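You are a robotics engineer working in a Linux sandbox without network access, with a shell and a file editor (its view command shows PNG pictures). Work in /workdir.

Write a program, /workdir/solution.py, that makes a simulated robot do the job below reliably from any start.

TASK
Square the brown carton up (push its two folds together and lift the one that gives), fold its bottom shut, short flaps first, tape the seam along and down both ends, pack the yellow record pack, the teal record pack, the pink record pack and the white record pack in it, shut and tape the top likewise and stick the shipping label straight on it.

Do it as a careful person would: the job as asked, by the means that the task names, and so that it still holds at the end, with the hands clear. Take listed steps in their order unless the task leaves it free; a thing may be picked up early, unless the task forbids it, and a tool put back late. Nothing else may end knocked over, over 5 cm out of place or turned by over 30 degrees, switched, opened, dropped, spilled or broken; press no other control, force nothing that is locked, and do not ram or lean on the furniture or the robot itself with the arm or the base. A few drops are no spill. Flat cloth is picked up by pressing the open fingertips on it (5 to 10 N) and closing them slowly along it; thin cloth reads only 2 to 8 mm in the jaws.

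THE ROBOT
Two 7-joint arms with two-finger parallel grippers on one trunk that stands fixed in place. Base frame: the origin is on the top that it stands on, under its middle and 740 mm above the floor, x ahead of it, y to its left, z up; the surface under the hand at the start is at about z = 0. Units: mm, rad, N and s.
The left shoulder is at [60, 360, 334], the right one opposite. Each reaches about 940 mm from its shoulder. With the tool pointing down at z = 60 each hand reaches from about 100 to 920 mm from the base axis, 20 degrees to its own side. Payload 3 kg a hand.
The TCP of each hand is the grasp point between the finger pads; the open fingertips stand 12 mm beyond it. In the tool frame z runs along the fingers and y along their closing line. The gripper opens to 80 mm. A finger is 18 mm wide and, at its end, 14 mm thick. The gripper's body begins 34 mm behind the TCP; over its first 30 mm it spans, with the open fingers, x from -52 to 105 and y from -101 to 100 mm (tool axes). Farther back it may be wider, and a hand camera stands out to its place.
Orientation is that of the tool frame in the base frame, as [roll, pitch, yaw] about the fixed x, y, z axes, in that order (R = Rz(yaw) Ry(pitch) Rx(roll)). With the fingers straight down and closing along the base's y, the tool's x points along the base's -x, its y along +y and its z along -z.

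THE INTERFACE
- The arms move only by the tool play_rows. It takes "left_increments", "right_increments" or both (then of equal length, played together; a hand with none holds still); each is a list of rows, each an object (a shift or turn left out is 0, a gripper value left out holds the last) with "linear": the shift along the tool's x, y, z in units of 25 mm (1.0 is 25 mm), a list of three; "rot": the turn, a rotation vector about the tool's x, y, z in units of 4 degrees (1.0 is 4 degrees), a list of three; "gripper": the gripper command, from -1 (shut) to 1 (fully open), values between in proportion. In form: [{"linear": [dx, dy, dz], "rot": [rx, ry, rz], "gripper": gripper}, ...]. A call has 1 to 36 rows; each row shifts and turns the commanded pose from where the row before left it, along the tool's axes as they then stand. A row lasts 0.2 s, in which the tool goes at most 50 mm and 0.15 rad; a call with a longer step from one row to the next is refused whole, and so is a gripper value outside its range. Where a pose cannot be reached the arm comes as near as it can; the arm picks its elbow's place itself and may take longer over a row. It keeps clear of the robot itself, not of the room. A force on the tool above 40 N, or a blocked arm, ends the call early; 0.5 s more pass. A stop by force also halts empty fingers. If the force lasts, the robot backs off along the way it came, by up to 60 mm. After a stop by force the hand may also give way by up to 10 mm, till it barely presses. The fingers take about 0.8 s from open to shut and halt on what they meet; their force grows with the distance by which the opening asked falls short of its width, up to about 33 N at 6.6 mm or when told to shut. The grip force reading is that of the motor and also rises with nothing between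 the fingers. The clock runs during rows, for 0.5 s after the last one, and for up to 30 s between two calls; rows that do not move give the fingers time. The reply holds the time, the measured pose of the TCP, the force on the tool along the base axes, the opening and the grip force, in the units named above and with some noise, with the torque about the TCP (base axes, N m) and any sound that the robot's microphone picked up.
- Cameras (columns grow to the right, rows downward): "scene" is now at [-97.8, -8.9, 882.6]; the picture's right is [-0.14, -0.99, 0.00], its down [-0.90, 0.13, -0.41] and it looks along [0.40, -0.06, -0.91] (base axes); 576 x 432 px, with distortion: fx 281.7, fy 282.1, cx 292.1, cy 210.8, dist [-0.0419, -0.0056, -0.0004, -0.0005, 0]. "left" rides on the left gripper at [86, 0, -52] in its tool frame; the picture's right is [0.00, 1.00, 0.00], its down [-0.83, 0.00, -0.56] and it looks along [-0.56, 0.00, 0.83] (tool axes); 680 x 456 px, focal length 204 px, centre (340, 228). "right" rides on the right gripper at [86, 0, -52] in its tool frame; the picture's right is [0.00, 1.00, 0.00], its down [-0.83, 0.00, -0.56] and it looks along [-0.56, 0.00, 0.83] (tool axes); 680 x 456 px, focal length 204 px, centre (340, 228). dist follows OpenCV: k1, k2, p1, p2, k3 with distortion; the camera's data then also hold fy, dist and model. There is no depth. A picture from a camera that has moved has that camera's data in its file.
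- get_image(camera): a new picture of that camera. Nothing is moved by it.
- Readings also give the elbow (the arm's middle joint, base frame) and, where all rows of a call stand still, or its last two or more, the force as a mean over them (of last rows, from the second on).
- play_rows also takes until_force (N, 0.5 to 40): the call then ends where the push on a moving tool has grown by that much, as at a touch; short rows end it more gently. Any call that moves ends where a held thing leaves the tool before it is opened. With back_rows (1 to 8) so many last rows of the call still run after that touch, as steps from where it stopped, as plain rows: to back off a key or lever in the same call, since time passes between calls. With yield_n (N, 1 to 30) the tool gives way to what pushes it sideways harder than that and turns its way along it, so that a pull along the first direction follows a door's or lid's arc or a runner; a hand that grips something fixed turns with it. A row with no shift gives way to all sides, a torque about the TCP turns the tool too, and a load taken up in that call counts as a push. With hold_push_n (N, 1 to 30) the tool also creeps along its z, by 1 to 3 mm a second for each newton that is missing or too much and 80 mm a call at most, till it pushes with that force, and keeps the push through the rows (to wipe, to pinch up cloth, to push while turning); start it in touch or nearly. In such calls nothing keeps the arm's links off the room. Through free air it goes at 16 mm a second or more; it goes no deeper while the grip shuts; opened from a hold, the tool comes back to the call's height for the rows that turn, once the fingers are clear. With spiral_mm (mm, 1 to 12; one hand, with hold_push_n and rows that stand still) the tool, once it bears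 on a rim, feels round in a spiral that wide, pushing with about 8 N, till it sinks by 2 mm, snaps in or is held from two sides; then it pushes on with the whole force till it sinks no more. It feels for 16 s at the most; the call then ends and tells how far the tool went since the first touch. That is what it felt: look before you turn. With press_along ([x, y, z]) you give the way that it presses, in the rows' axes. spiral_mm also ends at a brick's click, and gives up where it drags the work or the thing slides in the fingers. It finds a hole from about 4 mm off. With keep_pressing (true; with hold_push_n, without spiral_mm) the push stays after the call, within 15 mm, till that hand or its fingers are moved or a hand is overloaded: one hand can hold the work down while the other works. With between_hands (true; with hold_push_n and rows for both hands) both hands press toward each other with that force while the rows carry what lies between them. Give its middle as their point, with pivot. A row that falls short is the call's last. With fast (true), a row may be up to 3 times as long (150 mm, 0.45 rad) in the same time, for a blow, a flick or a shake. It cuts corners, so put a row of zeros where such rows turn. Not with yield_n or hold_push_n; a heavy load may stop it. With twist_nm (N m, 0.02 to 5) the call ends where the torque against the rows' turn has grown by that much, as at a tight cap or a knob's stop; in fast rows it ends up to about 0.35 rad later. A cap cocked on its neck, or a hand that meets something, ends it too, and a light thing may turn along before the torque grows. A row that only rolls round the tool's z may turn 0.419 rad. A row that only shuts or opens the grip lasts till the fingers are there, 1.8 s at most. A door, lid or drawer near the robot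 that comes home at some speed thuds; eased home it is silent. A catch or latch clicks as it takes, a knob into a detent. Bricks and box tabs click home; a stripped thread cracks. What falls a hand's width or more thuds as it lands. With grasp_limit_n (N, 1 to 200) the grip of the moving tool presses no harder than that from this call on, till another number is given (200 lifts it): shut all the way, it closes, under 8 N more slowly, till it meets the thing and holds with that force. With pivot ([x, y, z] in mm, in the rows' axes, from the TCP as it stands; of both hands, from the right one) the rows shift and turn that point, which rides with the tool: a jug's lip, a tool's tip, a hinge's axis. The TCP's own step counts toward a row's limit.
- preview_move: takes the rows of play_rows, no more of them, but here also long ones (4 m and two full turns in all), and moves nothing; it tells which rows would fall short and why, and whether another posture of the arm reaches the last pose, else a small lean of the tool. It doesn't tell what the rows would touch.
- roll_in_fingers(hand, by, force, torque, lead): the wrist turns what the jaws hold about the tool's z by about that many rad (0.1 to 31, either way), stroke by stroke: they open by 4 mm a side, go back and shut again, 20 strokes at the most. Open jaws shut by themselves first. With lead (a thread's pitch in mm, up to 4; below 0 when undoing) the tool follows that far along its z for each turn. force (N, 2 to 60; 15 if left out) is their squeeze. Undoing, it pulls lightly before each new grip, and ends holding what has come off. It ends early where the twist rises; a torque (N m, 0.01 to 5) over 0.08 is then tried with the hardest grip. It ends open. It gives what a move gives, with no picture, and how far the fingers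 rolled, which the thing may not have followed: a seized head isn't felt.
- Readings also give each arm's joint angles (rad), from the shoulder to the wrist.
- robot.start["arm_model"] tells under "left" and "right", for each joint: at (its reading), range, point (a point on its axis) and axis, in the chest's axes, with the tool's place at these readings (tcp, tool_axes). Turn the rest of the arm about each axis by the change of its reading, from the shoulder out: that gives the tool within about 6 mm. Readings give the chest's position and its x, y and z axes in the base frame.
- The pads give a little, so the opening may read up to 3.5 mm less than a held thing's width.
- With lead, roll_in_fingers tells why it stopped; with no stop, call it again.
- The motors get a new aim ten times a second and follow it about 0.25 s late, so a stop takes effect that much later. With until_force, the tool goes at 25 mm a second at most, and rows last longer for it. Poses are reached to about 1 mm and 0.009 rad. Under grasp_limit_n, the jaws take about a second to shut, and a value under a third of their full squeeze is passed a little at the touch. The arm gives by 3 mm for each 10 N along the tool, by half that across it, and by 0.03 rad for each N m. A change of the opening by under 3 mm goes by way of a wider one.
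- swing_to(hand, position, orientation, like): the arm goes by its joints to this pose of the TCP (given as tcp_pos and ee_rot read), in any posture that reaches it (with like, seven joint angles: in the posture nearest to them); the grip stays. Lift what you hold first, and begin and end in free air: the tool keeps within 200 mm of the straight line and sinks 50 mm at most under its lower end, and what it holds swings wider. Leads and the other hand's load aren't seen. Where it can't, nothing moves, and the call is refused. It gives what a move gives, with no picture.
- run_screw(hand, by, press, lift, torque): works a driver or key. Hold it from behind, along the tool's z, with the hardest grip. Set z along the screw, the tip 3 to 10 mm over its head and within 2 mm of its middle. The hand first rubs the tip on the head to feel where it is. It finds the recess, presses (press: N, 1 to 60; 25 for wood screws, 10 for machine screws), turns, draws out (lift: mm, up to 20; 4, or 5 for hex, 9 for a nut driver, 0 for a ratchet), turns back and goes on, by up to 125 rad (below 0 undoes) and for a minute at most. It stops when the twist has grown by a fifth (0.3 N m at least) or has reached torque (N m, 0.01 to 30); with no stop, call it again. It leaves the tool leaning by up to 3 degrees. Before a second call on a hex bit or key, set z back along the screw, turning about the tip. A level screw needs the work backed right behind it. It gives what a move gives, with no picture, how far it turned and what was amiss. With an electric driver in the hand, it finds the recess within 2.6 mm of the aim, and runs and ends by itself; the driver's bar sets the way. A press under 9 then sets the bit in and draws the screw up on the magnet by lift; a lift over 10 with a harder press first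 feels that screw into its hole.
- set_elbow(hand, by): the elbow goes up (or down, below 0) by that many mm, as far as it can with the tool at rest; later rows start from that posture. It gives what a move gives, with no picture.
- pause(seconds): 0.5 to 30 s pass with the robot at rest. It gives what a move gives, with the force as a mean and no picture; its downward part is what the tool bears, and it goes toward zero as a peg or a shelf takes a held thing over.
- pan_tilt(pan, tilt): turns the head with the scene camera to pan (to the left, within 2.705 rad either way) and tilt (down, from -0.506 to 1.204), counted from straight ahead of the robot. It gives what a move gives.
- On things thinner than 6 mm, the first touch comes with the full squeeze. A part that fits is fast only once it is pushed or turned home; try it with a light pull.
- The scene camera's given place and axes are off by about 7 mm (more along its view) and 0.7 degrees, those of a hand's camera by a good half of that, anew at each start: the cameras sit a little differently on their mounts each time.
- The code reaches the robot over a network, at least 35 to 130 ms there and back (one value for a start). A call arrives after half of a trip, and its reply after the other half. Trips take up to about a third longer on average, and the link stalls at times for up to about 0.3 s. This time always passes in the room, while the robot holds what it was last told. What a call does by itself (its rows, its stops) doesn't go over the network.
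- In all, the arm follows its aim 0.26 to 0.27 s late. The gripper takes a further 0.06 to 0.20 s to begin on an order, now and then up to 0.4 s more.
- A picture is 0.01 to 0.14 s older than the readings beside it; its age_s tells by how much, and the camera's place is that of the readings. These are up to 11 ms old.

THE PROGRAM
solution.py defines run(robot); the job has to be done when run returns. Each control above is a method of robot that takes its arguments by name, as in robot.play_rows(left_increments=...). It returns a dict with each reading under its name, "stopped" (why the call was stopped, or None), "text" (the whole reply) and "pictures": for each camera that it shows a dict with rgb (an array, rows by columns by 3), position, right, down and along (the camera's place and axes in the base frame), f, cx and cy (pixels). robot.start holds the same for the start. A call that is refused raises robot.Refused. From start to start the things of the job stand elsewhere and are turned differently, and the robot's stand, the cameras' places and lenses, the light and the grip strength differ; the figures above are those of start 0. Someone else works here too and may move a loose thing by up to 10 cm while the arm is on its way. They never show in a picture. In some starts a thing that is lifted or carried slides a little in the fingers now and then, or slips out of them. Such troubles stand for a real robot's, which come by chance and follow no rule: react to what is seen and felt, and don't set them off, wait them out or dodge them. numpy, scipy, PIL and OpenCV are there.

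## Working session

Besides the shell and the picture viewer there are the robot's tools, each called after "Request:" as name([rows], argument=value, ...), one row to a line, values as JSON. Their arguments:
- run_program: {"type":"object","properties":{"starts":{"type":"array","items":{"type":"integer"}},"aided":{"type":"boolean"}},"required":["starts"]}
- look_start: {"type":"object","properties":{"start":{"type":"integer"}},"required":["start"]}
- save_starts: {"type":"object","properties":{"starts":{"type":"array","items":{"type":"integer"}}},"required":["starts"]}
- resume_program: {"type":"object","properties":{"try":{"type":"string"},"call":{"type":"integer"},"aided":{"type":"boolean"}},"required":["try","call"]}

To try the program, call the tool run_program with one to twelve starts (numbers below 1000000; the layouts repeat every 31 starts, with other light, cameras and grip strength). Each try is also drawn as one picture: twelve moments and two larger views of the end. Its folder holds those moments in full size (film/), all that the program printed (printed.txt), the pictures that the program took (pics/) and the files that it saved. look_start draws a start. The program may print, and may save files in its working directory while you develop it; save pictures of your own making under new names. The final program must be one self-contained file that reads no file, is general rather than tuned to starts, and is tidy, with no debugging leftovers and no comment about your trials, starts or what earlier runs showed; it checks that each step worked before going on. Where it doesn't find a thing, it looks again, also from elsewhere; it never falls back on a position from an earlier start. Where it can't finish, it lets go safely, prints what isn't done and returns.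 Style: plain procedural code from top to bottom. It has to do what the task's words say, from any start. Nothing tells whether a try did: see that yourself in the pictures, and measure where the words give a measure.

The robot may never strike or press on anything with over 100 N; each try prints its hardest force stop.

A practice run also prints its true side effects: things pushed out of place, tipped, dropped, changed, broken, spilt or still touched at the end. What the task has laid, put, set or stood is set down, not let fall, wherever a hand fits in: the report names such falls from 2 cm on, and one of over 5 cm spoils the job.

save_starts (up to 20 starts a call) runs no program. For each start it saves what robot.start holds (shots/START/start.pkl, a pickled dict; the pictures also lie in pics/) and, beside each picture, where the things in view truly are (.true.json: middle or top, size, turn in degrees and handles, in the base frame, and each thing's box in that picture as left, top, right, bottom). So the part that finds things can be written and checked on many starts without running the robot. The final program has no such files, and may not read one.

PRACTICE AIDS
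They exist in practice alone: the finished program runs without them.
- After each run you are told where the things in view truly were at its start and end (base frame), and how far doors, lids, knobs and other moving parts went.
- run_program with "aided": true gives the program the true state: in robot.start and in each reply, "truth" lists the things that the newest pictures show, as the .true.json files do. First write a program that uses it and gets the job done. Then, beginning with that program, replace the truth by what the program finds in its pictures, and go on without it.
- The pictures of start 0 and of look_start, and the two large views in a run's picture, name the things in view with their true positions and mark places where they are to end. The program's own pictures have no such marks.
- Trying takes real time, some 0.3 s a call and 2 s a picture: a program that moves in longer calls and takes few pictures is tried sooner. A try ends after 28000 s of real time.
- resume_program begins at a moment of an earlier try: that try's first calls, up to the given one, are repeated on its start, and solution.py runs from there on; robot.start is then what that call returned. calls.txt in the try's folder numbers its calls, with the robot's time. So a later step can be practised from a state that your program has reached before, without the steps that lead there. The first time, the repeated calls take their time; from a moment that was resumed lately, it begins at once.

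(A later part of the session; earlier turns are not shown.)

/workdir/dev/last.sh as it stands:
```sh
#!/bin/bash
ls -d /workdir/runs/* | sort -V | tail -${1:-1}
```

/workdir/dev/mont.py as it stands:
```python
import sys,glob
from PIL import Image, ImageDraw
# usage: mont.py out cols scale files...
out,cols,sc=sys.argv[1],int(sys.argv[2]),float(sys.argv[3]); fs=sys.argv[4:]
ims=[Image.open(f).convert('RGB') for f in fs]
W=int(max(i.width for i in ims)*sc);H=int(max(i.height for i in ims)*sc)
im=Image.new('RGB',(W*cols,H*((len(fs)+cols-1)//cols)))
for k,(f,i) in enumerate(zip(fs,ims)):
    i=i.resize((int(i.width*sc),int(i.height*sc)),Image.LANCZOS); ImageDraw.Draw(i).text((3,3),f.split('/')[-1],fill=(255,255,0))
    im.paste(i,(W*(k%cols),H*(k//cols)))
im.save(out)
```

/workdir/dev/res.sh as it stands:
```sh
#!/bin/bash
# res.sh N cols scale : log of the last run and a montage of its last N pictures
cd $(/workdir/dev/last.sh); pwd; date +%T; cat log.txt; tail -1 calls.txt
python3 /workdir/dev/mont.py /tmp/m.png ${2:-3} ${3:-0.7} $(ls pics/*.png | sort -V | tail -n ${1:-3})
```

```bash
cd /workdir/dev; ./res.sh 3 3 .8
```

```text
/workdir/runs/044_start25
15:19:07
   pair cost 0.19 (0.05 0.04) gap 22 [ 0.5 -0.8 -0.5  2.7  0.4  1.4 -0.4] [ 0.3 -0.7  0.1  2.7  0.8  1.4 -0.5]
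   route 3 2
   route 3 2
#112 ready t=216 bw=92 lw=88 rw=88
    l [298 188 363] e[-0.3 0.2 1.8] F[-0.6 -0.3 -0.3] w0 r [300 -87 360] e[0.3 0.2 -0.3] F[0. -0.5 0. ] w0
  #113 moved brown carton [217  61 194] -95.0
#113 short t=223 lB=95 rB=92
    l [301 113 309] e[2.2 1.5 2.5] F[2. 1.2 5. ] w0 r [300 -13 311] e[0.7 -1.2 4.1] F[-2.4 -1.4 10.5] w0
#114 leave t=226 lB=52 rB=51
    l [299 187 407] e[0.5 0.9 1.4] F[0.1 -0.2 0.7] w0 r [300 -86 406] e[0.2 -0.3 0.9] F[0.5 0.2 1.3] w0
#116 over t=230 
    l [244 55 364] e[1.7 -0.2 0.2] F[0.1 0.2 -0.5] w80 r [438 -50 381] e[0.3 -0.9 1. ] F[0.5 0. -0.2] w0
#117 hold t=233 lB=90 rB=90
    l [245 55 309] e[1.9 -0.2 2.2] F[-1.1 0.6 5.7] w80
#118 far t=240 bB=90
    r [332 -41 312] e[0.1 0.1 2.2] F[-0.2 0.3 6.7] w0
#119 spring t=243 bB=50
    r [368 -44 371] e[0.6 -0.1 0.5] F[-0.2 -0.5 -0.2] w0
#120 out t=246 bB=46 lB=86 rB=88
    l [182 12 422] e[0.7 -0.3 0.7] F[0.4 0.1 0.3] w80 r [430 -36 282] e[1.6 1.8 -0.7] F[0.2 -0.1 0.1] w0
#122 behind t=248 
    l [186 15 380] e[1.7 -0.1 -0.5] F[-0.6 0.6 0. ] w80 r [407 -38 282] e[0.6 0.7 -0.5] F[-0.5 0.7 0.2] w0
#123 near t=256 bB=44 bT=2 fB=90 lB=90 rB=90
    l [268 6 312] e[0.7 -0.6 6.7] F[-5.2 3.7 17.8] w80
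#124 turn t=259 fB=48 fT=2 lB=88 rB=88
    l [251 57 410] e[0.4 -0.4 -1.5] F[0.6 -0.3 -0.3] w80 r [422 -41 343] e[0.2 -0. 0.4] F[-0.2 0.5 -1. ] w0
#126 again t=265 bB=90 lB=90 rB=90
    r [327 -50 312] e[2.1 -0.1 3.2] F[0.2 0.5 9.1] w0
  #127 moved brown carton [221  71 194] -101.0
#127 both t=269 fB=90
    l [306 64 313] e[0.3 -0.1 3.7] F[-1.7 0.7 11.5] w80
#128 away t=271 
    r [347 -125 382] e[1.1 -1. -1.3] F[0.4 -0.2 0.5] w0
[311.5  53.  297. ] -100.52078431387436
   choose right cost 0.35 hand 50 table lim 0.07 env 132 own 81 in -81 0.1 -0.8 -1.8 2.6 2.7 -0.4 -1.3 -> -0.0 -0.7 -1.7 2.6 2.8 -0.5 -1.4
   route 2 2
#135 gun t=281 
    r [115 -614 37] e[-0.5 -0.6 0.6] F[0. -0.3 0.6] w22 q 0.30 -0.86 -2.06 2.61 2.46 -0.29 -1.17
   stroke 1.4567574864724966 51.994517945182395 [-1.3  1.   2.2  2.  -0.1  1.9 -1.9]
   route 4 5
#142 lead t=300 gun [346 246 383] y77 t90
    l [306 64 314] e[0.4 0.1 3.9] F[-0.4 -0.8 10.9] w80 r [350 226 424] e[-0.3 -0.3 1.3] F[-0.5 0.3 -3.8] w22
#143 (-122, -60, 2) t=302 gun [342 219 382] y77 t90
    l [306 64 314] e[0.4 0.2 3.9] F[-0.1 -0.2 10.5] w80 r [346 199 423] e[0.7 0. -0.3] F[0.1 -0.1 -4.2] w22
  #144 {'heard': 'rip'}
#144 (-110, -60, 10) t=307 gun [336 190 389] y79 t90
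    l [306 64 314] e[0.4 -0.4 3.9] F[-0.6 -2.1 10.6] w80 r [339 163 426] e[0.3 1.4 1. ] F[1.1 6.1 -5. ] w22
  #145 {'heard': 'rip, rip'}
#145 (-110, -3, 2) t=312 gun [340 210 440] y78 t90
    l [306 63 314] e[0.4 -0.5 3.9] F[-0.8 -2.1 10.1] w80 r [344 188 480] e[0.2 1.5 0.3] F[1.1 4.4 -3.6] w22
  #146 {'heard': 'rip'}
#146 corner t=314 gun [337 194 454] y79 t90
    l [306 64 313] e[0.4 -0.4 3.6] F[-0.5 -2. 9.5] w80 r [341 174 495] e[0.3 0.2 1.8] F[0.1 0.8 2.8] w22
#147 (-88, 9, 0) t=316 gun [337 191 452] y-138 t90
    l [306 64 313] e[0.4 -0.4 3.6] F[-0. -1.9 9.8] w80 r [341 173 494] e[0.2 0.9 2.8] F[-0.1 1.3 5.8] w22
#148 free t=318 gun [337 191 452] y-111 t90
    l [229 68 324] e[-0.2 0.2 -1.4] F[0.8 -1. -0.9] w80 r [341 172 494] e[0.3 0.8 2.8] F[0.3 1.1 5.1] w22
#149 held t=321 gun [337 191 452] y-109 t90
    l [230 69 313] e[0.2 0.6 3.8] F[0.5 3.4 12.7] w80 r [341 172 494] e[0.3 0.8 2.8] F[0.1 0.9 5.5] w22
  #150 {'heard': 'rip, rip'}
#150 (-40, 10, np.float64(13.965517241379311)) t=324 gun [322 109 460] y80 t90
    l [230 69 313] e[0.2 0.5 3.8] F[0.7 3.3 12.4] w80 r [325 81 496] e[1.2 1.3 1.7] F[-0.2 0.8 3. ] w22
  #151 {'heard': 'rip, rip'}
#151 (10, 10, np.float64(29.482758620689655)) t=327 gun [304  19 458] y79 t90
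    l [230 69 313] e[0.2 0.5 3.8] F[0.7 3.1 12.4] w80 r [305 -18 486] e[-0.7 -0. 1.4] F[0. -0.2 1.1] w22
  #152 {'heard': 'rip'}
#152 (60, 10, np.float64(45.0)) t=330 gun [288 -67 446] y79 t90
    l [230 69 313] e[0.2 0.4 3.8] F[0.2 3.4 12.5] w80 r [288 -110 464] e[-0.7 1.3 1.1] F[0.6 -0.3 -1.4] w22
#153 (100, 10, np.float64(45.0)) t=332 gun [ 280 -107  446] y79 t90
    l [230 69 313] e[0.2 0.4 3.8] F[0.2 3. 12.5] w80 r [280 -150 464] e[-1.2 0.2 1.5] F[-0.2 -0.3 -2.7] w22
156 331.9 s get_image
```

View /tmp/m.png

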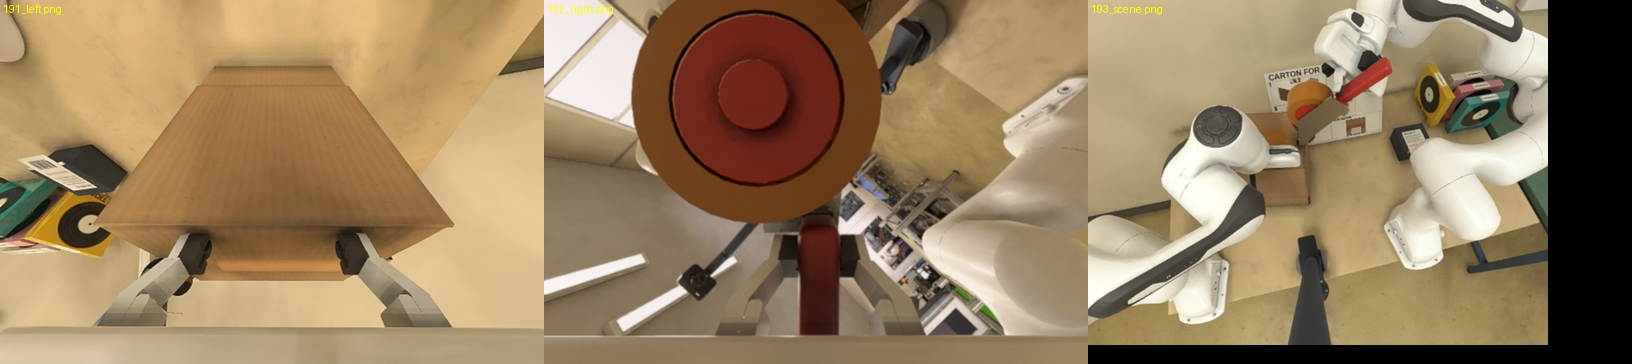

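```bash
cd /workdir/dev; ls -la; wc -l *.py
```

```text
total 152
drwxr-xr-x 3 agent agent  4096 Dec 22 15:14 .
drwxr-xr-x 7 agent agent  4096 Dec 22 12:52 ..
-rwxr-xr-x 1 agent agent    95 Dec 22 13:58 b.sh
-rw-r--r-- 1 agent agent   342 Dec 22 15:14 e1.py
-rw-r--r-- 1 agent agent  3148 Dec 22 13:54 fake.py
-rw-r--r-- 1 agent agent   521 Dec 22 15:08 gun.py
-rw-r--r-- 1 agent agent   981 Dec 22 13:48 kin.py
-rwxr-xr-x 1 agent agent    60 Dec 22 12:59 last.sh
-rw-r--r-- 1 agent agent  7275 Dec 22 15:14 lib1.py
-rw-r--r-- 1 agent agent 11769 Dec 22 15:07 lib2.py
-rw-r--r-- 1 agent agent  5354 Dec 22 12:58 model.py
-rw-r--r-- 1 agent agent   566 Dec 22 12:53 mont.py
-rw-r--r-- 1 agent agent  1016 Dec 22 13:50 off.py
drwxr-xr-x 2 agent agent  4096 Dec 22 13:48 old
-rw-r--r-- 1 agent agent   546 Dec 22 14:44 opt1.py
-rw-r--r-- 1 agent agent   775 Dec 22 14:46 opt2.py
-rw-r--r-- 1 agent agent  2000 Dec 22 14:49 opt3.py
-rw-r--r-- 1 agent agent   958 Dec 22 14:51 opt4.py
-rw-r--r-- 1 agent agent  1664 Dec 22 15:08 opt5.py
-rw-r--r-- 1 agent agent   291 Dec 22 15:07 r25.py
-rwxr-xr-x 1 agent agent   270 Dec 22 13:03 res.sh
-rw-r--r-- 1 agent agent  4098 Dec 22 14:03 s1.py
-rw-r--r-- 1 agent agent  4099 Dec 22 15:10 s2.py
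-rw-r--r-- 1 agent agent  4159 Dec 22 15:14 s3.py
-rw-r--r-- 1 agent agent  2399 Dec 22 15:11 s4.py
-rw-r--r-- 1 agent agent   532 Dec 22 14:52 t1.py
-rw-r--r-- 1 agent agent   633 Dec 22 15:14 t2.py
-rw-r--r-- 1 agent agent  1636 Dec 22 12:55 vis.py
-rw-r--r-- 1 agent agent  1481 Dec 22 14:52 world.py
    6 e1.py
   54 fake.py
    7 gun.py
   18 kin.py
  139 lib1.py
  186 lib2.py
   77 model.py
   11 mont.py
   19 off.py
   14 opt1.py
   16 opt2.py
   32 opt3.py
   19 opt4.py
   23 opt5.py
    5 r25.py
   68 s1.py
   53 s2.py
   54 s3.py
   35 s4.py
    9 t1.py
   12 t2.py
   27 vis.py
   27 world.py
  911 total
```

```bash
cd /workdir/dev; cat lib1.py lib2.py
```

```text
import json, pickle
import numpy as np
import cv2
from scipy.spatial.transform import Rotation as Rot
np.set_printoptions(precision=1, suppress=True, linewidth=200)
L, R = 'left', 'right'
X, Y, Z = np.eye(3)
S = {}
def log(*a):
    with open('log.txt', 'a') as f: print(*a, file=f)
def unit(v):
    v = np.asarray(v, float); return v / np.linalg.norm(v)
def rot(axis, deg): return Rot.from_rotvec(unit(axis) * np.radians(deg)).as_matrix()
def Rz(a): return rot(Z, a)
def Ry(a): return rot(Y, a)
def Rx(a): return rot(X, a)
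def sin(a): return np.sin(np.radians(a))
def cos(a): return np.cos(np.radians(a))
def vec(*a): return np.array(a, float)
DOWN = np.diag([-1., 1., -1.])
def frame(z, x):
    z = unit(z); x = np.asarray(x, float); x = unit(x - z * (x @ z))
    return np.column_stack([x, np.cross(z, x), z])
def measured(h):
    r = S['r']
    return np.array(r[h + '_tcp_pos'], float), Rot.from_euler('xyz', r[h + '_ee_rot']).as_matrix()
def init(robot):
    S['robot'] = robot; S['n'] = 0; S['r'] = robot.start; S['truth'] = {'leaflet': dict(centre=[540,-180,133], yaw=-90), 'shipping label': dict(centre=[324,-470,75], yaw=-90)}
    if 'time_s' not in robot.start: note(robot.pause(seconds=0.5))
    S['aim'] = {h: measured(h) for h in (L, R)}
    keep(robot.start)
def keep(r):
    S['fresh'] = {t['name']: t for t in r.get('truth', [])}
    S['truth'].update(S['fresh'])
def note(r):
    S['r'] = r; S['n'] += 1; keep(r)
    for n in ('brown carton', 'leaflet', 'label feeder'):
        t = S['fresh'].get(n)
        if t and np.abs(vec(*t['centre']) - S.setdefault('was ' + n, t['centre'])).max() > (5 if 'carton' in n else 1.5): S['was ' + n] = t['centre']; log('  #%d moved' % S['n'], n, np.array(t['centre'], int), t['yaw'])
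    return r
def aim(h): return S['aim'][h]
def force(h): return np.array(S['r'].get(h + '_mean force', S['r'][h + '_ft_force']))
def width(h): return S['r'][h + '_width']
def joints(h): return np.array(S['r'][h + '_joint angles'])
def state():
    out = []
    for n, t in sorted(S['fresh'].items()):
        if 'gun' in n and S.get('gun'): out.append('%s %s y%d t%d' % (n.split()[-1], np.array(t['centre'], int), t['yaw'], t['tilt']))
        elif 'carton' in n and 'now' in t and abs(t['now'] - S.get('was ' + n, 0)) > 1.5: S['was ' + n] = t['now']; out.append('%s=%.0f' % (''.join(w[0] for w in n.split()[2:]).replace('tf','T').replace('bf','B'), t['now'] + 0.))
    return ' '.join(out)
def show(tag='', hands=(L, R), q=False):
    r = S['r']
    log('#%d %s t=%.0f' % (S['n'], tag, r['time_s']), state())
    out = []
    for h in hands:
        p, Q = measured(h)
        out.append(' %s %s e%s F%s w%.0f' % (h[0], p.round().astype(int), p - aim(h)[0], force(h), width(h)) + (' q ' + ' '.join('%.2f' % a for a in joints(h)) if q else ''))
    if out: log('   ', ' '.join(' '.join(out).split()).replace('[ ', '['))
def interp(a, b, n):
    (p0, R0), (p1, R1) = a, b
    rv = Rot.from_matrix(R0.T @ R1).as_rotvec()
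    return [(p0 + (np.asarray(p1) - p0) * k / n, R0 @ Rot.from_rotvec(rv * k / n).as_matrix()) for k in range(1, n + 1)]
def steps(a, b, v, w):
    return max(1, int(np.ceil(max(np.linalg.norm(np.asarray(b[0]) - a[0]) / v, Rot.from_matrix(a[1].T @ b[1]).magnitude() / w) - 1e-6)))
def to_rows(start, path, grip=None):
    rows = []; p0, R0 = start
    for p, Q in path:
        row = {'linear': (R0.T @ (p - p0) / 25).tolist(), 'rot': (np.degrees(Rot.from_matrix(R0.T @ Q).as_rotvec()) / 4).tolist()}
        if grip is not None: row['gripper'] = grip / 40 - 1
        rows.append(row); p0, R0 = p, Q
    return rows
def play(ways, grips={}, v=45, w=0.14, rest=0, **kw):
    """ways: {hand: [(p, R), ...]}"""
    paths = {h: [aim(h)] for h in ways}
    for k in range(len(next(iter(ways.values())))):
        n = max(steps(paths[h][-1], ways[h][k], v, w) for h in ways)
        for h in ways: paths[h] += interp(paths[h][-1], ways[h][k], n)
    for h in ways: paths[h] += [paths[h][-1]] * rest
    N = len(paths[h])
    for i in range(1, N, 36):
        args = {h + '_increments': to_rows(aim(h), paths[h][i:i + 36], grips.get(h)) for h in ways}
        r = note(S['robot'].play_rows(**args, **kw))
        extra = [k for k in r if k not in KNOWN and 'allow' not in k and not k.startswith('stopped')]
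        if extra: log('  #%d' % S['n'], {k: r[k] for k in extra})
        for h in ways: S['aim'][h] = paths[h][min(i + 35, N - 1)]
        if r['stopped']:
            for h in (L, R):
                if h not in ways: S['aim'][h] = measured(h)
            if "row's line" in r['stopped']:
                for h in ways:
                    fine = [f for a, b in zip(paths[h][i - 1:i + 35], paths[h][i:i + 36]) for f in interp(a, b, steps(a, b, .2, .01))]
                    S['aim'][h] = fine[np.argmin(np.linalg.norm(np.array([f[0] for f in fine]) - measured(h)[0], axis=1))]
            else:
                log('  #%d STOP' % S['n'], r['stopped'])
                for h in ways: S['aim'][h] = measured(h)
                if S.get('strict', True): show('stop', q=True); snap(); raise RuntimeError('stop')
            return False
        if any('out of reach' in k for k in r):
            for h in ways: S['aim'][h] = measured(h)
            show('SHORT', q=True); snap()
            raise RuntimeError('short')
        if 'hold_push_n' in kw or 'yield_n' in kw:
            for h in ways: S['aim'][h] = (measured(h)[0], aim(h)[1])
    return True
KNOWN = ['stops so far', 'stopped', 'text', 'time_s', 'chest position', 'chest axes', 'head pan, tilt', 'truth', 'pictures'] + [h + k for h in (L, R) for k in ('_tcp_pos', '_ee_rot', '_ft_force', '_wrist_torque', '_width', '_grasp_force', '_joint angles', '_elbow', '_mean force')]
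def go(h, p=None, Q=None, grip=None, **kw):
    a = aim(h)
    return play({h: [(a[0] if p is None else np.asarray(p, float), a[1] if Q is None else Q)]}, {h: grip}, **kw)
def shift(h, d, **kw): return go(h, aim(h)[0] + np.asarray(d, float), **kw)
def swing(h, p, Q, like=None):
    kw = {} if like is None else {'like': [float(a) for a in like]}
    r = note(S['robot'].swing_to(hand=h, position=[float(a) for a in p], orientation=Rot.from_matrix(Q).as_euler('xyz').tolist(), **kw))
    S['aim'][h] = (np.asarray(p, float), Q)
    if r['stopped']: log('  swing STOP', r['stopped']); S['aim'][h] = measured(h)
def pause(s): note(S['robot'].pause(seconds=s))
def look(c):
    S['n'] += 1
    r = S['robot'].get_image(camera=c); keep(r)
    return r['pictures'][c]
def cam_pose(eye, target, up):
    al = unit(np.asarray(target, float) - eye); dn = -np.asarray(up, float); dn = unit(dn - al * (dn @ al))
    x = -0.826 * dn - 0.563 * al; z = -0.563 * dn + 0.826 * al
    Q = frame(z, x)
    return np.asarray(eye, float) - Q @ np.array([86, 0, -52.]), Q
def true_flat():
    t = S['truth']['brown carton inside']; u = Rz(t['yaw']) @ X; v = np.cross(Z, u)
    return vec(*t['top'][:2], 0) + 96.5 * v - 105 * u, u, v
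def snap(*cams):
    for c in cams or (L, R, 'scene'): look(c)
def settle(*hands):
    want = {h: [aim(h)] for h in hands}
    for h in hands: S['aim'][h] = measured(h)
    play(want)
def run(robot):
    init(robot)
    try: main(robot)
    except RuntimeError as e: log('ABORT', e)
    except Exception:
        import traceback; log(traceback.format_exc()[-900:])
LO = np.array([-2.862,-1.728,-2.862,0.105,-2.862,-0.576,-3.648]); HI = np.array([2.862,1.728,2.862,3.037,2.862,3.124,2.077])
SH = {L: vec(60,360,334), R: vec(60,-360,334)}; SG = {L: -1, R: 1}
def rz(a):
    a=np.asarray(a,float);c,s=np.cos(a),np.sin(a);o=np.zeros_like(a);return np.stack([c,-s,o,s,c,o,o,o,o+1],-1).reshape(a.shape+(3,3))
def ry(a):
    a=np.asarray(a,float);c,s=np.cos(a),np.sin(a);o=np.zeros_like(a);return np.stack([c,o,s,o,o+1,o,-s,o,c],-1).reshape(a.shape+(3,3))
def chain(h, q):
    """origins (...,7,3) and axes (...,7,3,3) of the seven links; the last is the tool"""
    q = np.asarray(q, float); M = []; m = np.eye(3)
    for k in range(7):
        m = m @ (ry(q[..., k]) if k % 2 else rz(SG[h] * q[..., k])); M.append(m)
    E = SH[h] + M[2] @ vec(82.5, 0, 316); W = E + M[3] @ vec(-82.5, 0, 384); s = SH[h] + 0 * E
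    return np.stack([s, s, s, E, W, W, W + M[5] @ vec(-88, 0, 207)], -2), np.stack(M, -3)
def wrap(a): return (a+np.pi)%(2*np.pi)-np.pi
def ik(h,p,Q,n=115,margin=0.):
    g=SG[h]; q7=np.linspace(LO[6],HI[6],n); R6=Q@rz(-g*q7); W=p-R6@vec(-88,0,207)
    d=np.einsum('nji,nj->ni',R6,SH[h]-W); D2=(d**2).sum(1); l1=np.hypot(82.5,316); l2=np.hypot(82.5,384)
    out=[]
    with np.errstate(invalid='ignore'):
        q4=np.arccos((D2-l1*l1-l2*l2)/(2*l1*l2))+np.arctan2(82.5,316)+np.arctan2(82.5,384)
        d4=vec(82.5,0,-384)-ry(-q4)@vec(82.5,0,316)
        for s in (1,-1):
            q6=wrap(-np.arctan2(d[:,0],d[:,2])+s*np.arccos(d4[:,2]/np.hypot(d[:,0],d[:,2]))-1.3)+1.3
            e=np.einsum('nij,nj->ni',ry(q6),d); q5=wrap(np.arctan2(0,d4[:,0])-np.arctan2(e[:,1],e[:,0]))
            R3=R6@ry(-q6)@rz(-q5)@ry(-q4)
            for t in (1,-1):
                q2=t*np.arccos(np.clip(R3[:,2,2],-1,1)); q1=np.arctan2(t*R3[:,1,2],t*R3[:,0,2]); q3=np.arctan2(t*R3[:,2,1],-t*R3[:,2,0])
                out.append(np.stack([g*q1,q2,g*q3,q4,g*q5,q6,q7],1))
    q=np.vstack(out); return q[((q>=LO+margin)&(q<=HI-margin)).all(1)]
def follow(h, q, p, Q):
    for _ in range(3):
        O, M = chain(h, q)
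        axes = np.where(np.arange(7)[:, None] % 2, M[..., 1], SG[h] * M[..., 2])
        J = np.concatenate([np.cross(axes, O[:, 6:] - O) / 1000, axes], -1)
        e = np.hstack([(p - O[:, 6]) / 1000, np.cross(M[:, 6], Q, axis=-2).sum(-1) / 2])
        q = q + (J @ np.linalg.solve(J.swapaxes(1, 2) @ J + 1e-5 * np.eye(6), e[..., None]))[..., 0]
    return q
def seg(link, a, b, r, n): return [(link, *p, r) for p in np.linspace(a, b, n)]
def body(w=80):
    s = seg(6, (0, w/2+7, 3), (0, w/2+16, -30), 9, 3) + seg(6, (0, -w/2-7, 3), (0, -w/2-16, -30), 9, 3)
    s += seg(6, (0,-82,-54), (0,82,-54), 21, 7) + seg(6, (0,-80,-90), (0,80,-90), 22, 5) + [(6,0,0,-85,32), (6,-36,0,-65,21), (6,93,0,-66,20), (6,60,0,-87,8), (6,-45,45,-138,24)]
    s += seg(6, (0,0,-135), (0,0,-255), 46, 4)
    s += seg(4, (0,-5,0), (0,75,0), 50, 3) + seg(4, (0,85,-50), (0,60,-160), 32, 3) + seg(4, (0,0,-200), (0,0,-310), 56, 3)
    s += seg(3, (0,-55,0), (0,55,0), 58, 3) + seg(2, (0,0,250), (0,0,90), 58, 3) + seg(0, (0,-65,0), (0,65,0), 60, 3) + seg(0, (0,0,-100), (0,0,-300), 62, 4)
    return np.array(s)
NF, NH, NW = 6, 27, 30
def balls(h, q, w=80):
    O, M = chain(h, q); b = body(w); k = b[:, 0].astype(int)
    return O[..., k, :] + (M[..., k, :, :] @ b[:, 1:4, None])[..., 0], b[:, 4]
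def box(c, size, Q=np.eye(3), name='', col=(120,160,200)): return dict(c=np.array(c,float), h=np.array(size,float)/2, Q=Q, name=name, col=col)
def gap(c, r, b):
    d = np.abs((c - b['c']) @ b['Q']) - b['h']
    return np.linalg.norm(np.maximum(d, 0), axis=-1) + np.minimum(d.max(-1), 0) - r
def apart(c, r, c2, r2): return (np.linalg.norm(c[..., :, None, :] - c2[..., None, :, :], axis=-1) - r[:, None] - r2).min((-1, -2))
def dense(way):
    out = [way[0]]
    for b in way[1:]: out += interp(out[-1], b, steps(out[-1], b, 25, .12))
    return out
def trace(h, q, way):
    out = [np.atleast_2d(q)]
    for p, Q in dense(way)[1:]: out.append(follow(h, out[-1], p, Q))
    return np.array(out)
POST = [box((0, 0, 450), (50, 50, 900), name='post', col=(60,60,60)), box((0, 0, 25), (110, 110, 50), name='foot', col=(60,60,60)), box((0, 0, 75), (190, 46, 30), name='bracket', col=(60,60,60))]
W = {}
def room(skip=()):
    return POST + [box((300,-150,-20),(900,1600,40),name='table',col=(200,220,230))] + [dict(b, name=n) for n, b in W.items() if n not in skip]
def rate(h, T, boxes=(), mate=None):
    lim = np.minimum(T - LO, HI - T).min((0, 2)); c, r = balls(h, T)
    lim = np.where(np.abs(np.diff(T, axis=0, prepend=T[:1])).max((0, 2)) < .5, lim, -1)
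    env = np.min([gap(c[..., k:-4, :], r[k:-4], b).min((0, 2)) for k, some in ((NH, room()), (NW + 3, boxes)) for b in some], 0)
    own = apart(c[..., :NW, :], r[:NW], c[..., -10:, :], r[-10:]).min(0)
    c2, r2 = balls(other(h), np.zeros(7) if mate is None else mate); k = -4 if mate is None else NF
    env = np.minimum(env, apart(c[..., NH:-4, :], r[NH:-4], c2[k:], r2[k:]).min(0))
    inward = (SG[h] * (chain(h, T)[0][..., 3, 1] - SH[h][1])).max(0)
    hand = min((gap(c[:, np.argmax(lim), NF:NH], r[NF:NH], b).min(), b['name']) for b in room())
    S['rated'] = hand, lim, env, own, inward
    return np.exp(-hand[0] / 3) + np.exp(-np.maximum(lim, -1) / .04) + np.exp(-env / 12) + np.exp(-own / 12) + np.exp((.55 - T[..., 3].min(0).clip(0)) / .08) + (np.maximum(inward - 60, 0) / 400) ** 2
def choose(h, way, boxes=(), near=None, say=True, mate=None):
    qs = ik(h, *way[0], n=230, margin=.02); keep = []
    for q in qs:
        if all(np.abs(q - k).max() > .12 for k in keep): keep.append(q)
    if not keep: return np.inf, None
    T = trace(h, np.array(keep), way)
    cost = rate(h, T, boxes, mate) + .05 * np.linalg.norm(T[0] - (vec(0, 0, 0, 2.3, 0, 1.2, -.8) if near is None else near), axis=1)
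    k = np.argmin(cost); hand, lim, env, own, inward = S['rated']
    if say: log('   choose', h, 'cost %.2f' % cost[k], 'hand %.0f %s' % hand, 'lim %.2f env %.0f own %.0f in %.0f' % (lim[k], env[k], own[k], inward[k]), ' '.join('%.1f' % a for a in T[0, k]), '->', ' '.join('%.1f' % a for a in T[-1, k]))
    return cost[k], T[:, k]
def other(h): return L if h == R else R
def clearance(h, q, boxes):
    c, r = balls(h, q); c2, r2 = balls(other(h), joints(other(h)))
    base = c[..., -10:, :], r[-10:]; tool = c[..., :NW, :], r[:NW]; c, r = c[..., :-7, :], r[:-7]
    load = S.get('load', {}).get(h)
    if load is not None:
        O, M = chain(h, q); p = O[..., 6:, :] + load[:, :3] @ M[..., 6, :, :].swapaxes(-1, -2)
        c, r = np.concatenate([c, p], -2), np.r_[r, load[:, 3]]; tool = np.concatenate([tool[0], p], -2), np.r_[tool[1], load[:, 3]]
    return np.min([gap(c, r, b).min(-1) for b in boxes] + [apart(c, r, c2, r2) - 30, apart(*tool, *base) - 15, 100 * q[..., 3] - 40], 0)
def route(h, goal, boxes):
    start = joints(h); ends = clearance(h, np.array([start, goal]), boxes); rng = np.random.default_rng(0)
    def reach(a, b):
        """The postures from a toward b that are clear, and whether b is among them."""
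        q = np.linspace(a, b, int(np.abs(b - a).max() / .07) + 2)
        need = np.minimum(30, np.minimum(ends[0] - 3 + 25 * np.linalg.norm(q - start, axis=1), ends[1] - 3 + 25 * np.linalg.norm(q - goal, axis=1)))
        for k in range(0, len(q), 12):
            bad = clearance(h, q[k:k + 12], boxes) < need[k:k + 12]
            if bad.any(): return q[:k + np.argmax(bad)], False
        return q, True
    if reach(start, goal)[1]: return [start, goal]
    trees = [[[start]], [[goal]]]; found = []
    def grow(tree, q):
        path = min(tree, key=lambda p: np.sum((p[-1] - q) ** 2)); qs, there = reach(path[-1], q)
        tree += [path + [k] for k in (qs if there else qs[:-2])[:0:-8][::-1]]
        return there
    for k in range(500):
        a, b = trees[k % 2], trees[1 - k % 2]
        grow(a, np.clip(start + (goal - start) * rng.uniform() + rng.normal(0, min(.3 + k / 60, 1.1), 7), LO + .1, HI - .1))
        if grow(b, a[-1][-1]):
            path = trees[0][-1] + trees[1][-1][-2::-1]; short = [start]
            while len(path) > 1:
                path = path[max(i for i in range(1, len(path)) if i == 1 or reach(path[0], path[i])[1]):]; short.append(path[0])
            found.append(short); trees = [[[start]], [[goal]]]
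        if found and k + 10 * len(found) > 60: break
    if not found: raise RuntimeError('no route %s' % ends)
    return min(found, key=lambda p: np.linalg.norm(np.diff(p, axis=0), axis=1).sum())
def legs(h, a, b):
    p = chain(h, np.linspace(a, b, 20))[0][:, 6]
    if np.linalg.norm(p - np.linspace(p[0], p[-1], 20), axis=1).max() < 160 and p[:, 2].min() > min(p[0, 2], p[-1, 2]) - 35: return [b]
    return legs(h, a, (a + b) / 2) + legs(h, (a + b) / 2, b)
def tool(h, q):
    O, M = chain(h, q)
    return O[..., 6, :], M[..., 6, :, :]
def swing_q(h, q, depth=0):
    O, M = chain(h, q)
    try: swing(h, O[6], M[6], q)
    except S['robot'].Refused as e:
        log('   refused', e, np.round(q, 2).tolist())
        if depth == 3: raise RuntimeError('refused')
        swing_q(h, (joints(h) + q) / 2, depth + 1); swing_q(h, q, depth + 1)
    if np.abs(joints(h) - q).max() > .15: log('   swing missed', np.round(joints(h) - q, 2).tolist())
def travel(h, goal, boxes=()):
    path = route(h, goal, room() + list(boxes))
    qs = [q for a, b in zip(path, path[1:]) for q in legs(h, a, b)]
    for q in qs: swing_q(h, q)
    if len(qs) > 1: log('   route', len(path), len(qs))
def best(h, ways, boxes=(), near=None, mate=None):
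    cost, T, way = min(((*choose(h, way, boxes, near, mate=mate), way) for way in ways), key=lambda o: o[0])
    if cost > 3: raise RuntimeError('no posture')
    return way, T
def hop(h, *ways, boxes=(), near=None, mate=None):
    way, T = best(h, ways, boxes, near, mate)
    travel(h, T[0], boxes)
    return way
def postures(h, pose):
    keep = []
    for q in ik(h, *pose, n=230, margin=.02):
        if all(np.abs(q - k).max() > .12 for k in keep): keep.append(q)
    return np.array(keep)
def in_step(ways):
    out = {h: ways[h][:1] for h in ways}
    for k in range(1, len(ways[L])):
        n = max(steps(out[h][-1], ways[h][k], 24, .11) for h in ways)
        for h in ways: out[h] += interp(out[h][-1], ways[h][k], n)
    return out
def script(*moves):
    """Ways of equal length for both hands; a hand that a move leaves out holds still."""
    ways = {L: [], R: []}
    for m in moves:
        n = len(next(iter(m.values())))
        for h in ways: ways[h] += m[h] if h in m else ways[h][-1:] * n
    return ways
def pair(ways, boxes=(), fixed=()):
    ways = in_step(ways); T, cost, B = {}, {}, {}
    for h in (L, R):
        qs = joints(h)[None] if h in fixed else postures(h, ways[h][0])
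        if not len(qs): return np.inf, None
        T[h] = trace(h, qs, ways[h]); cost[h] = rate(h, T[h], boxes) + .03 * np.linalg.norm(T[h][0] - vec(0, 0, 0, 2.3, 0, 1.2, -.8), axis=1)
        k = np.argsort(cost[h])[:max(4, (cost[h] < cost[h].min() + .3).sum())]; k = k[::len(k) // 20 + 1]; T[h], cost[h] = T[h][:, k], cost[h][k]; B[h] = balls(h, T[h][::2])
    gaps = np.array([apart(B[L][0][:, k, None, NF:], B[L][1][NF:], B[R][0][:, :, NF:], B[R][1][NF:]).min(0) for k in range(len(cost[L]))])
    total = cost[L][:, None] + cost[R] + np.exp(-gaps / 10); a, b = np.unravel_index(np.argmin(total), total.shape)
    log('   pair cost %.2f (%.2f %.2f) gap %.0f' % (total[a, b], cost[L][a], cost[R][b], gaps[a, b]), T[L][0, a], T[R][0, b])
    return total[a, b], {L: T[L][:, a], R: T[R][:, b]}
def hop_both(ways, boxes=(), order=(L, R)):
    cost, T = pair(ways, boxes)
    if cost > 3: raise RuntimeError('no postures')
    if clearance(order[0], T[order[0]][0], room()) < 10: order = order[::-1]
    for h in order: travel(h, T[h][0], boxes)
    return T
```

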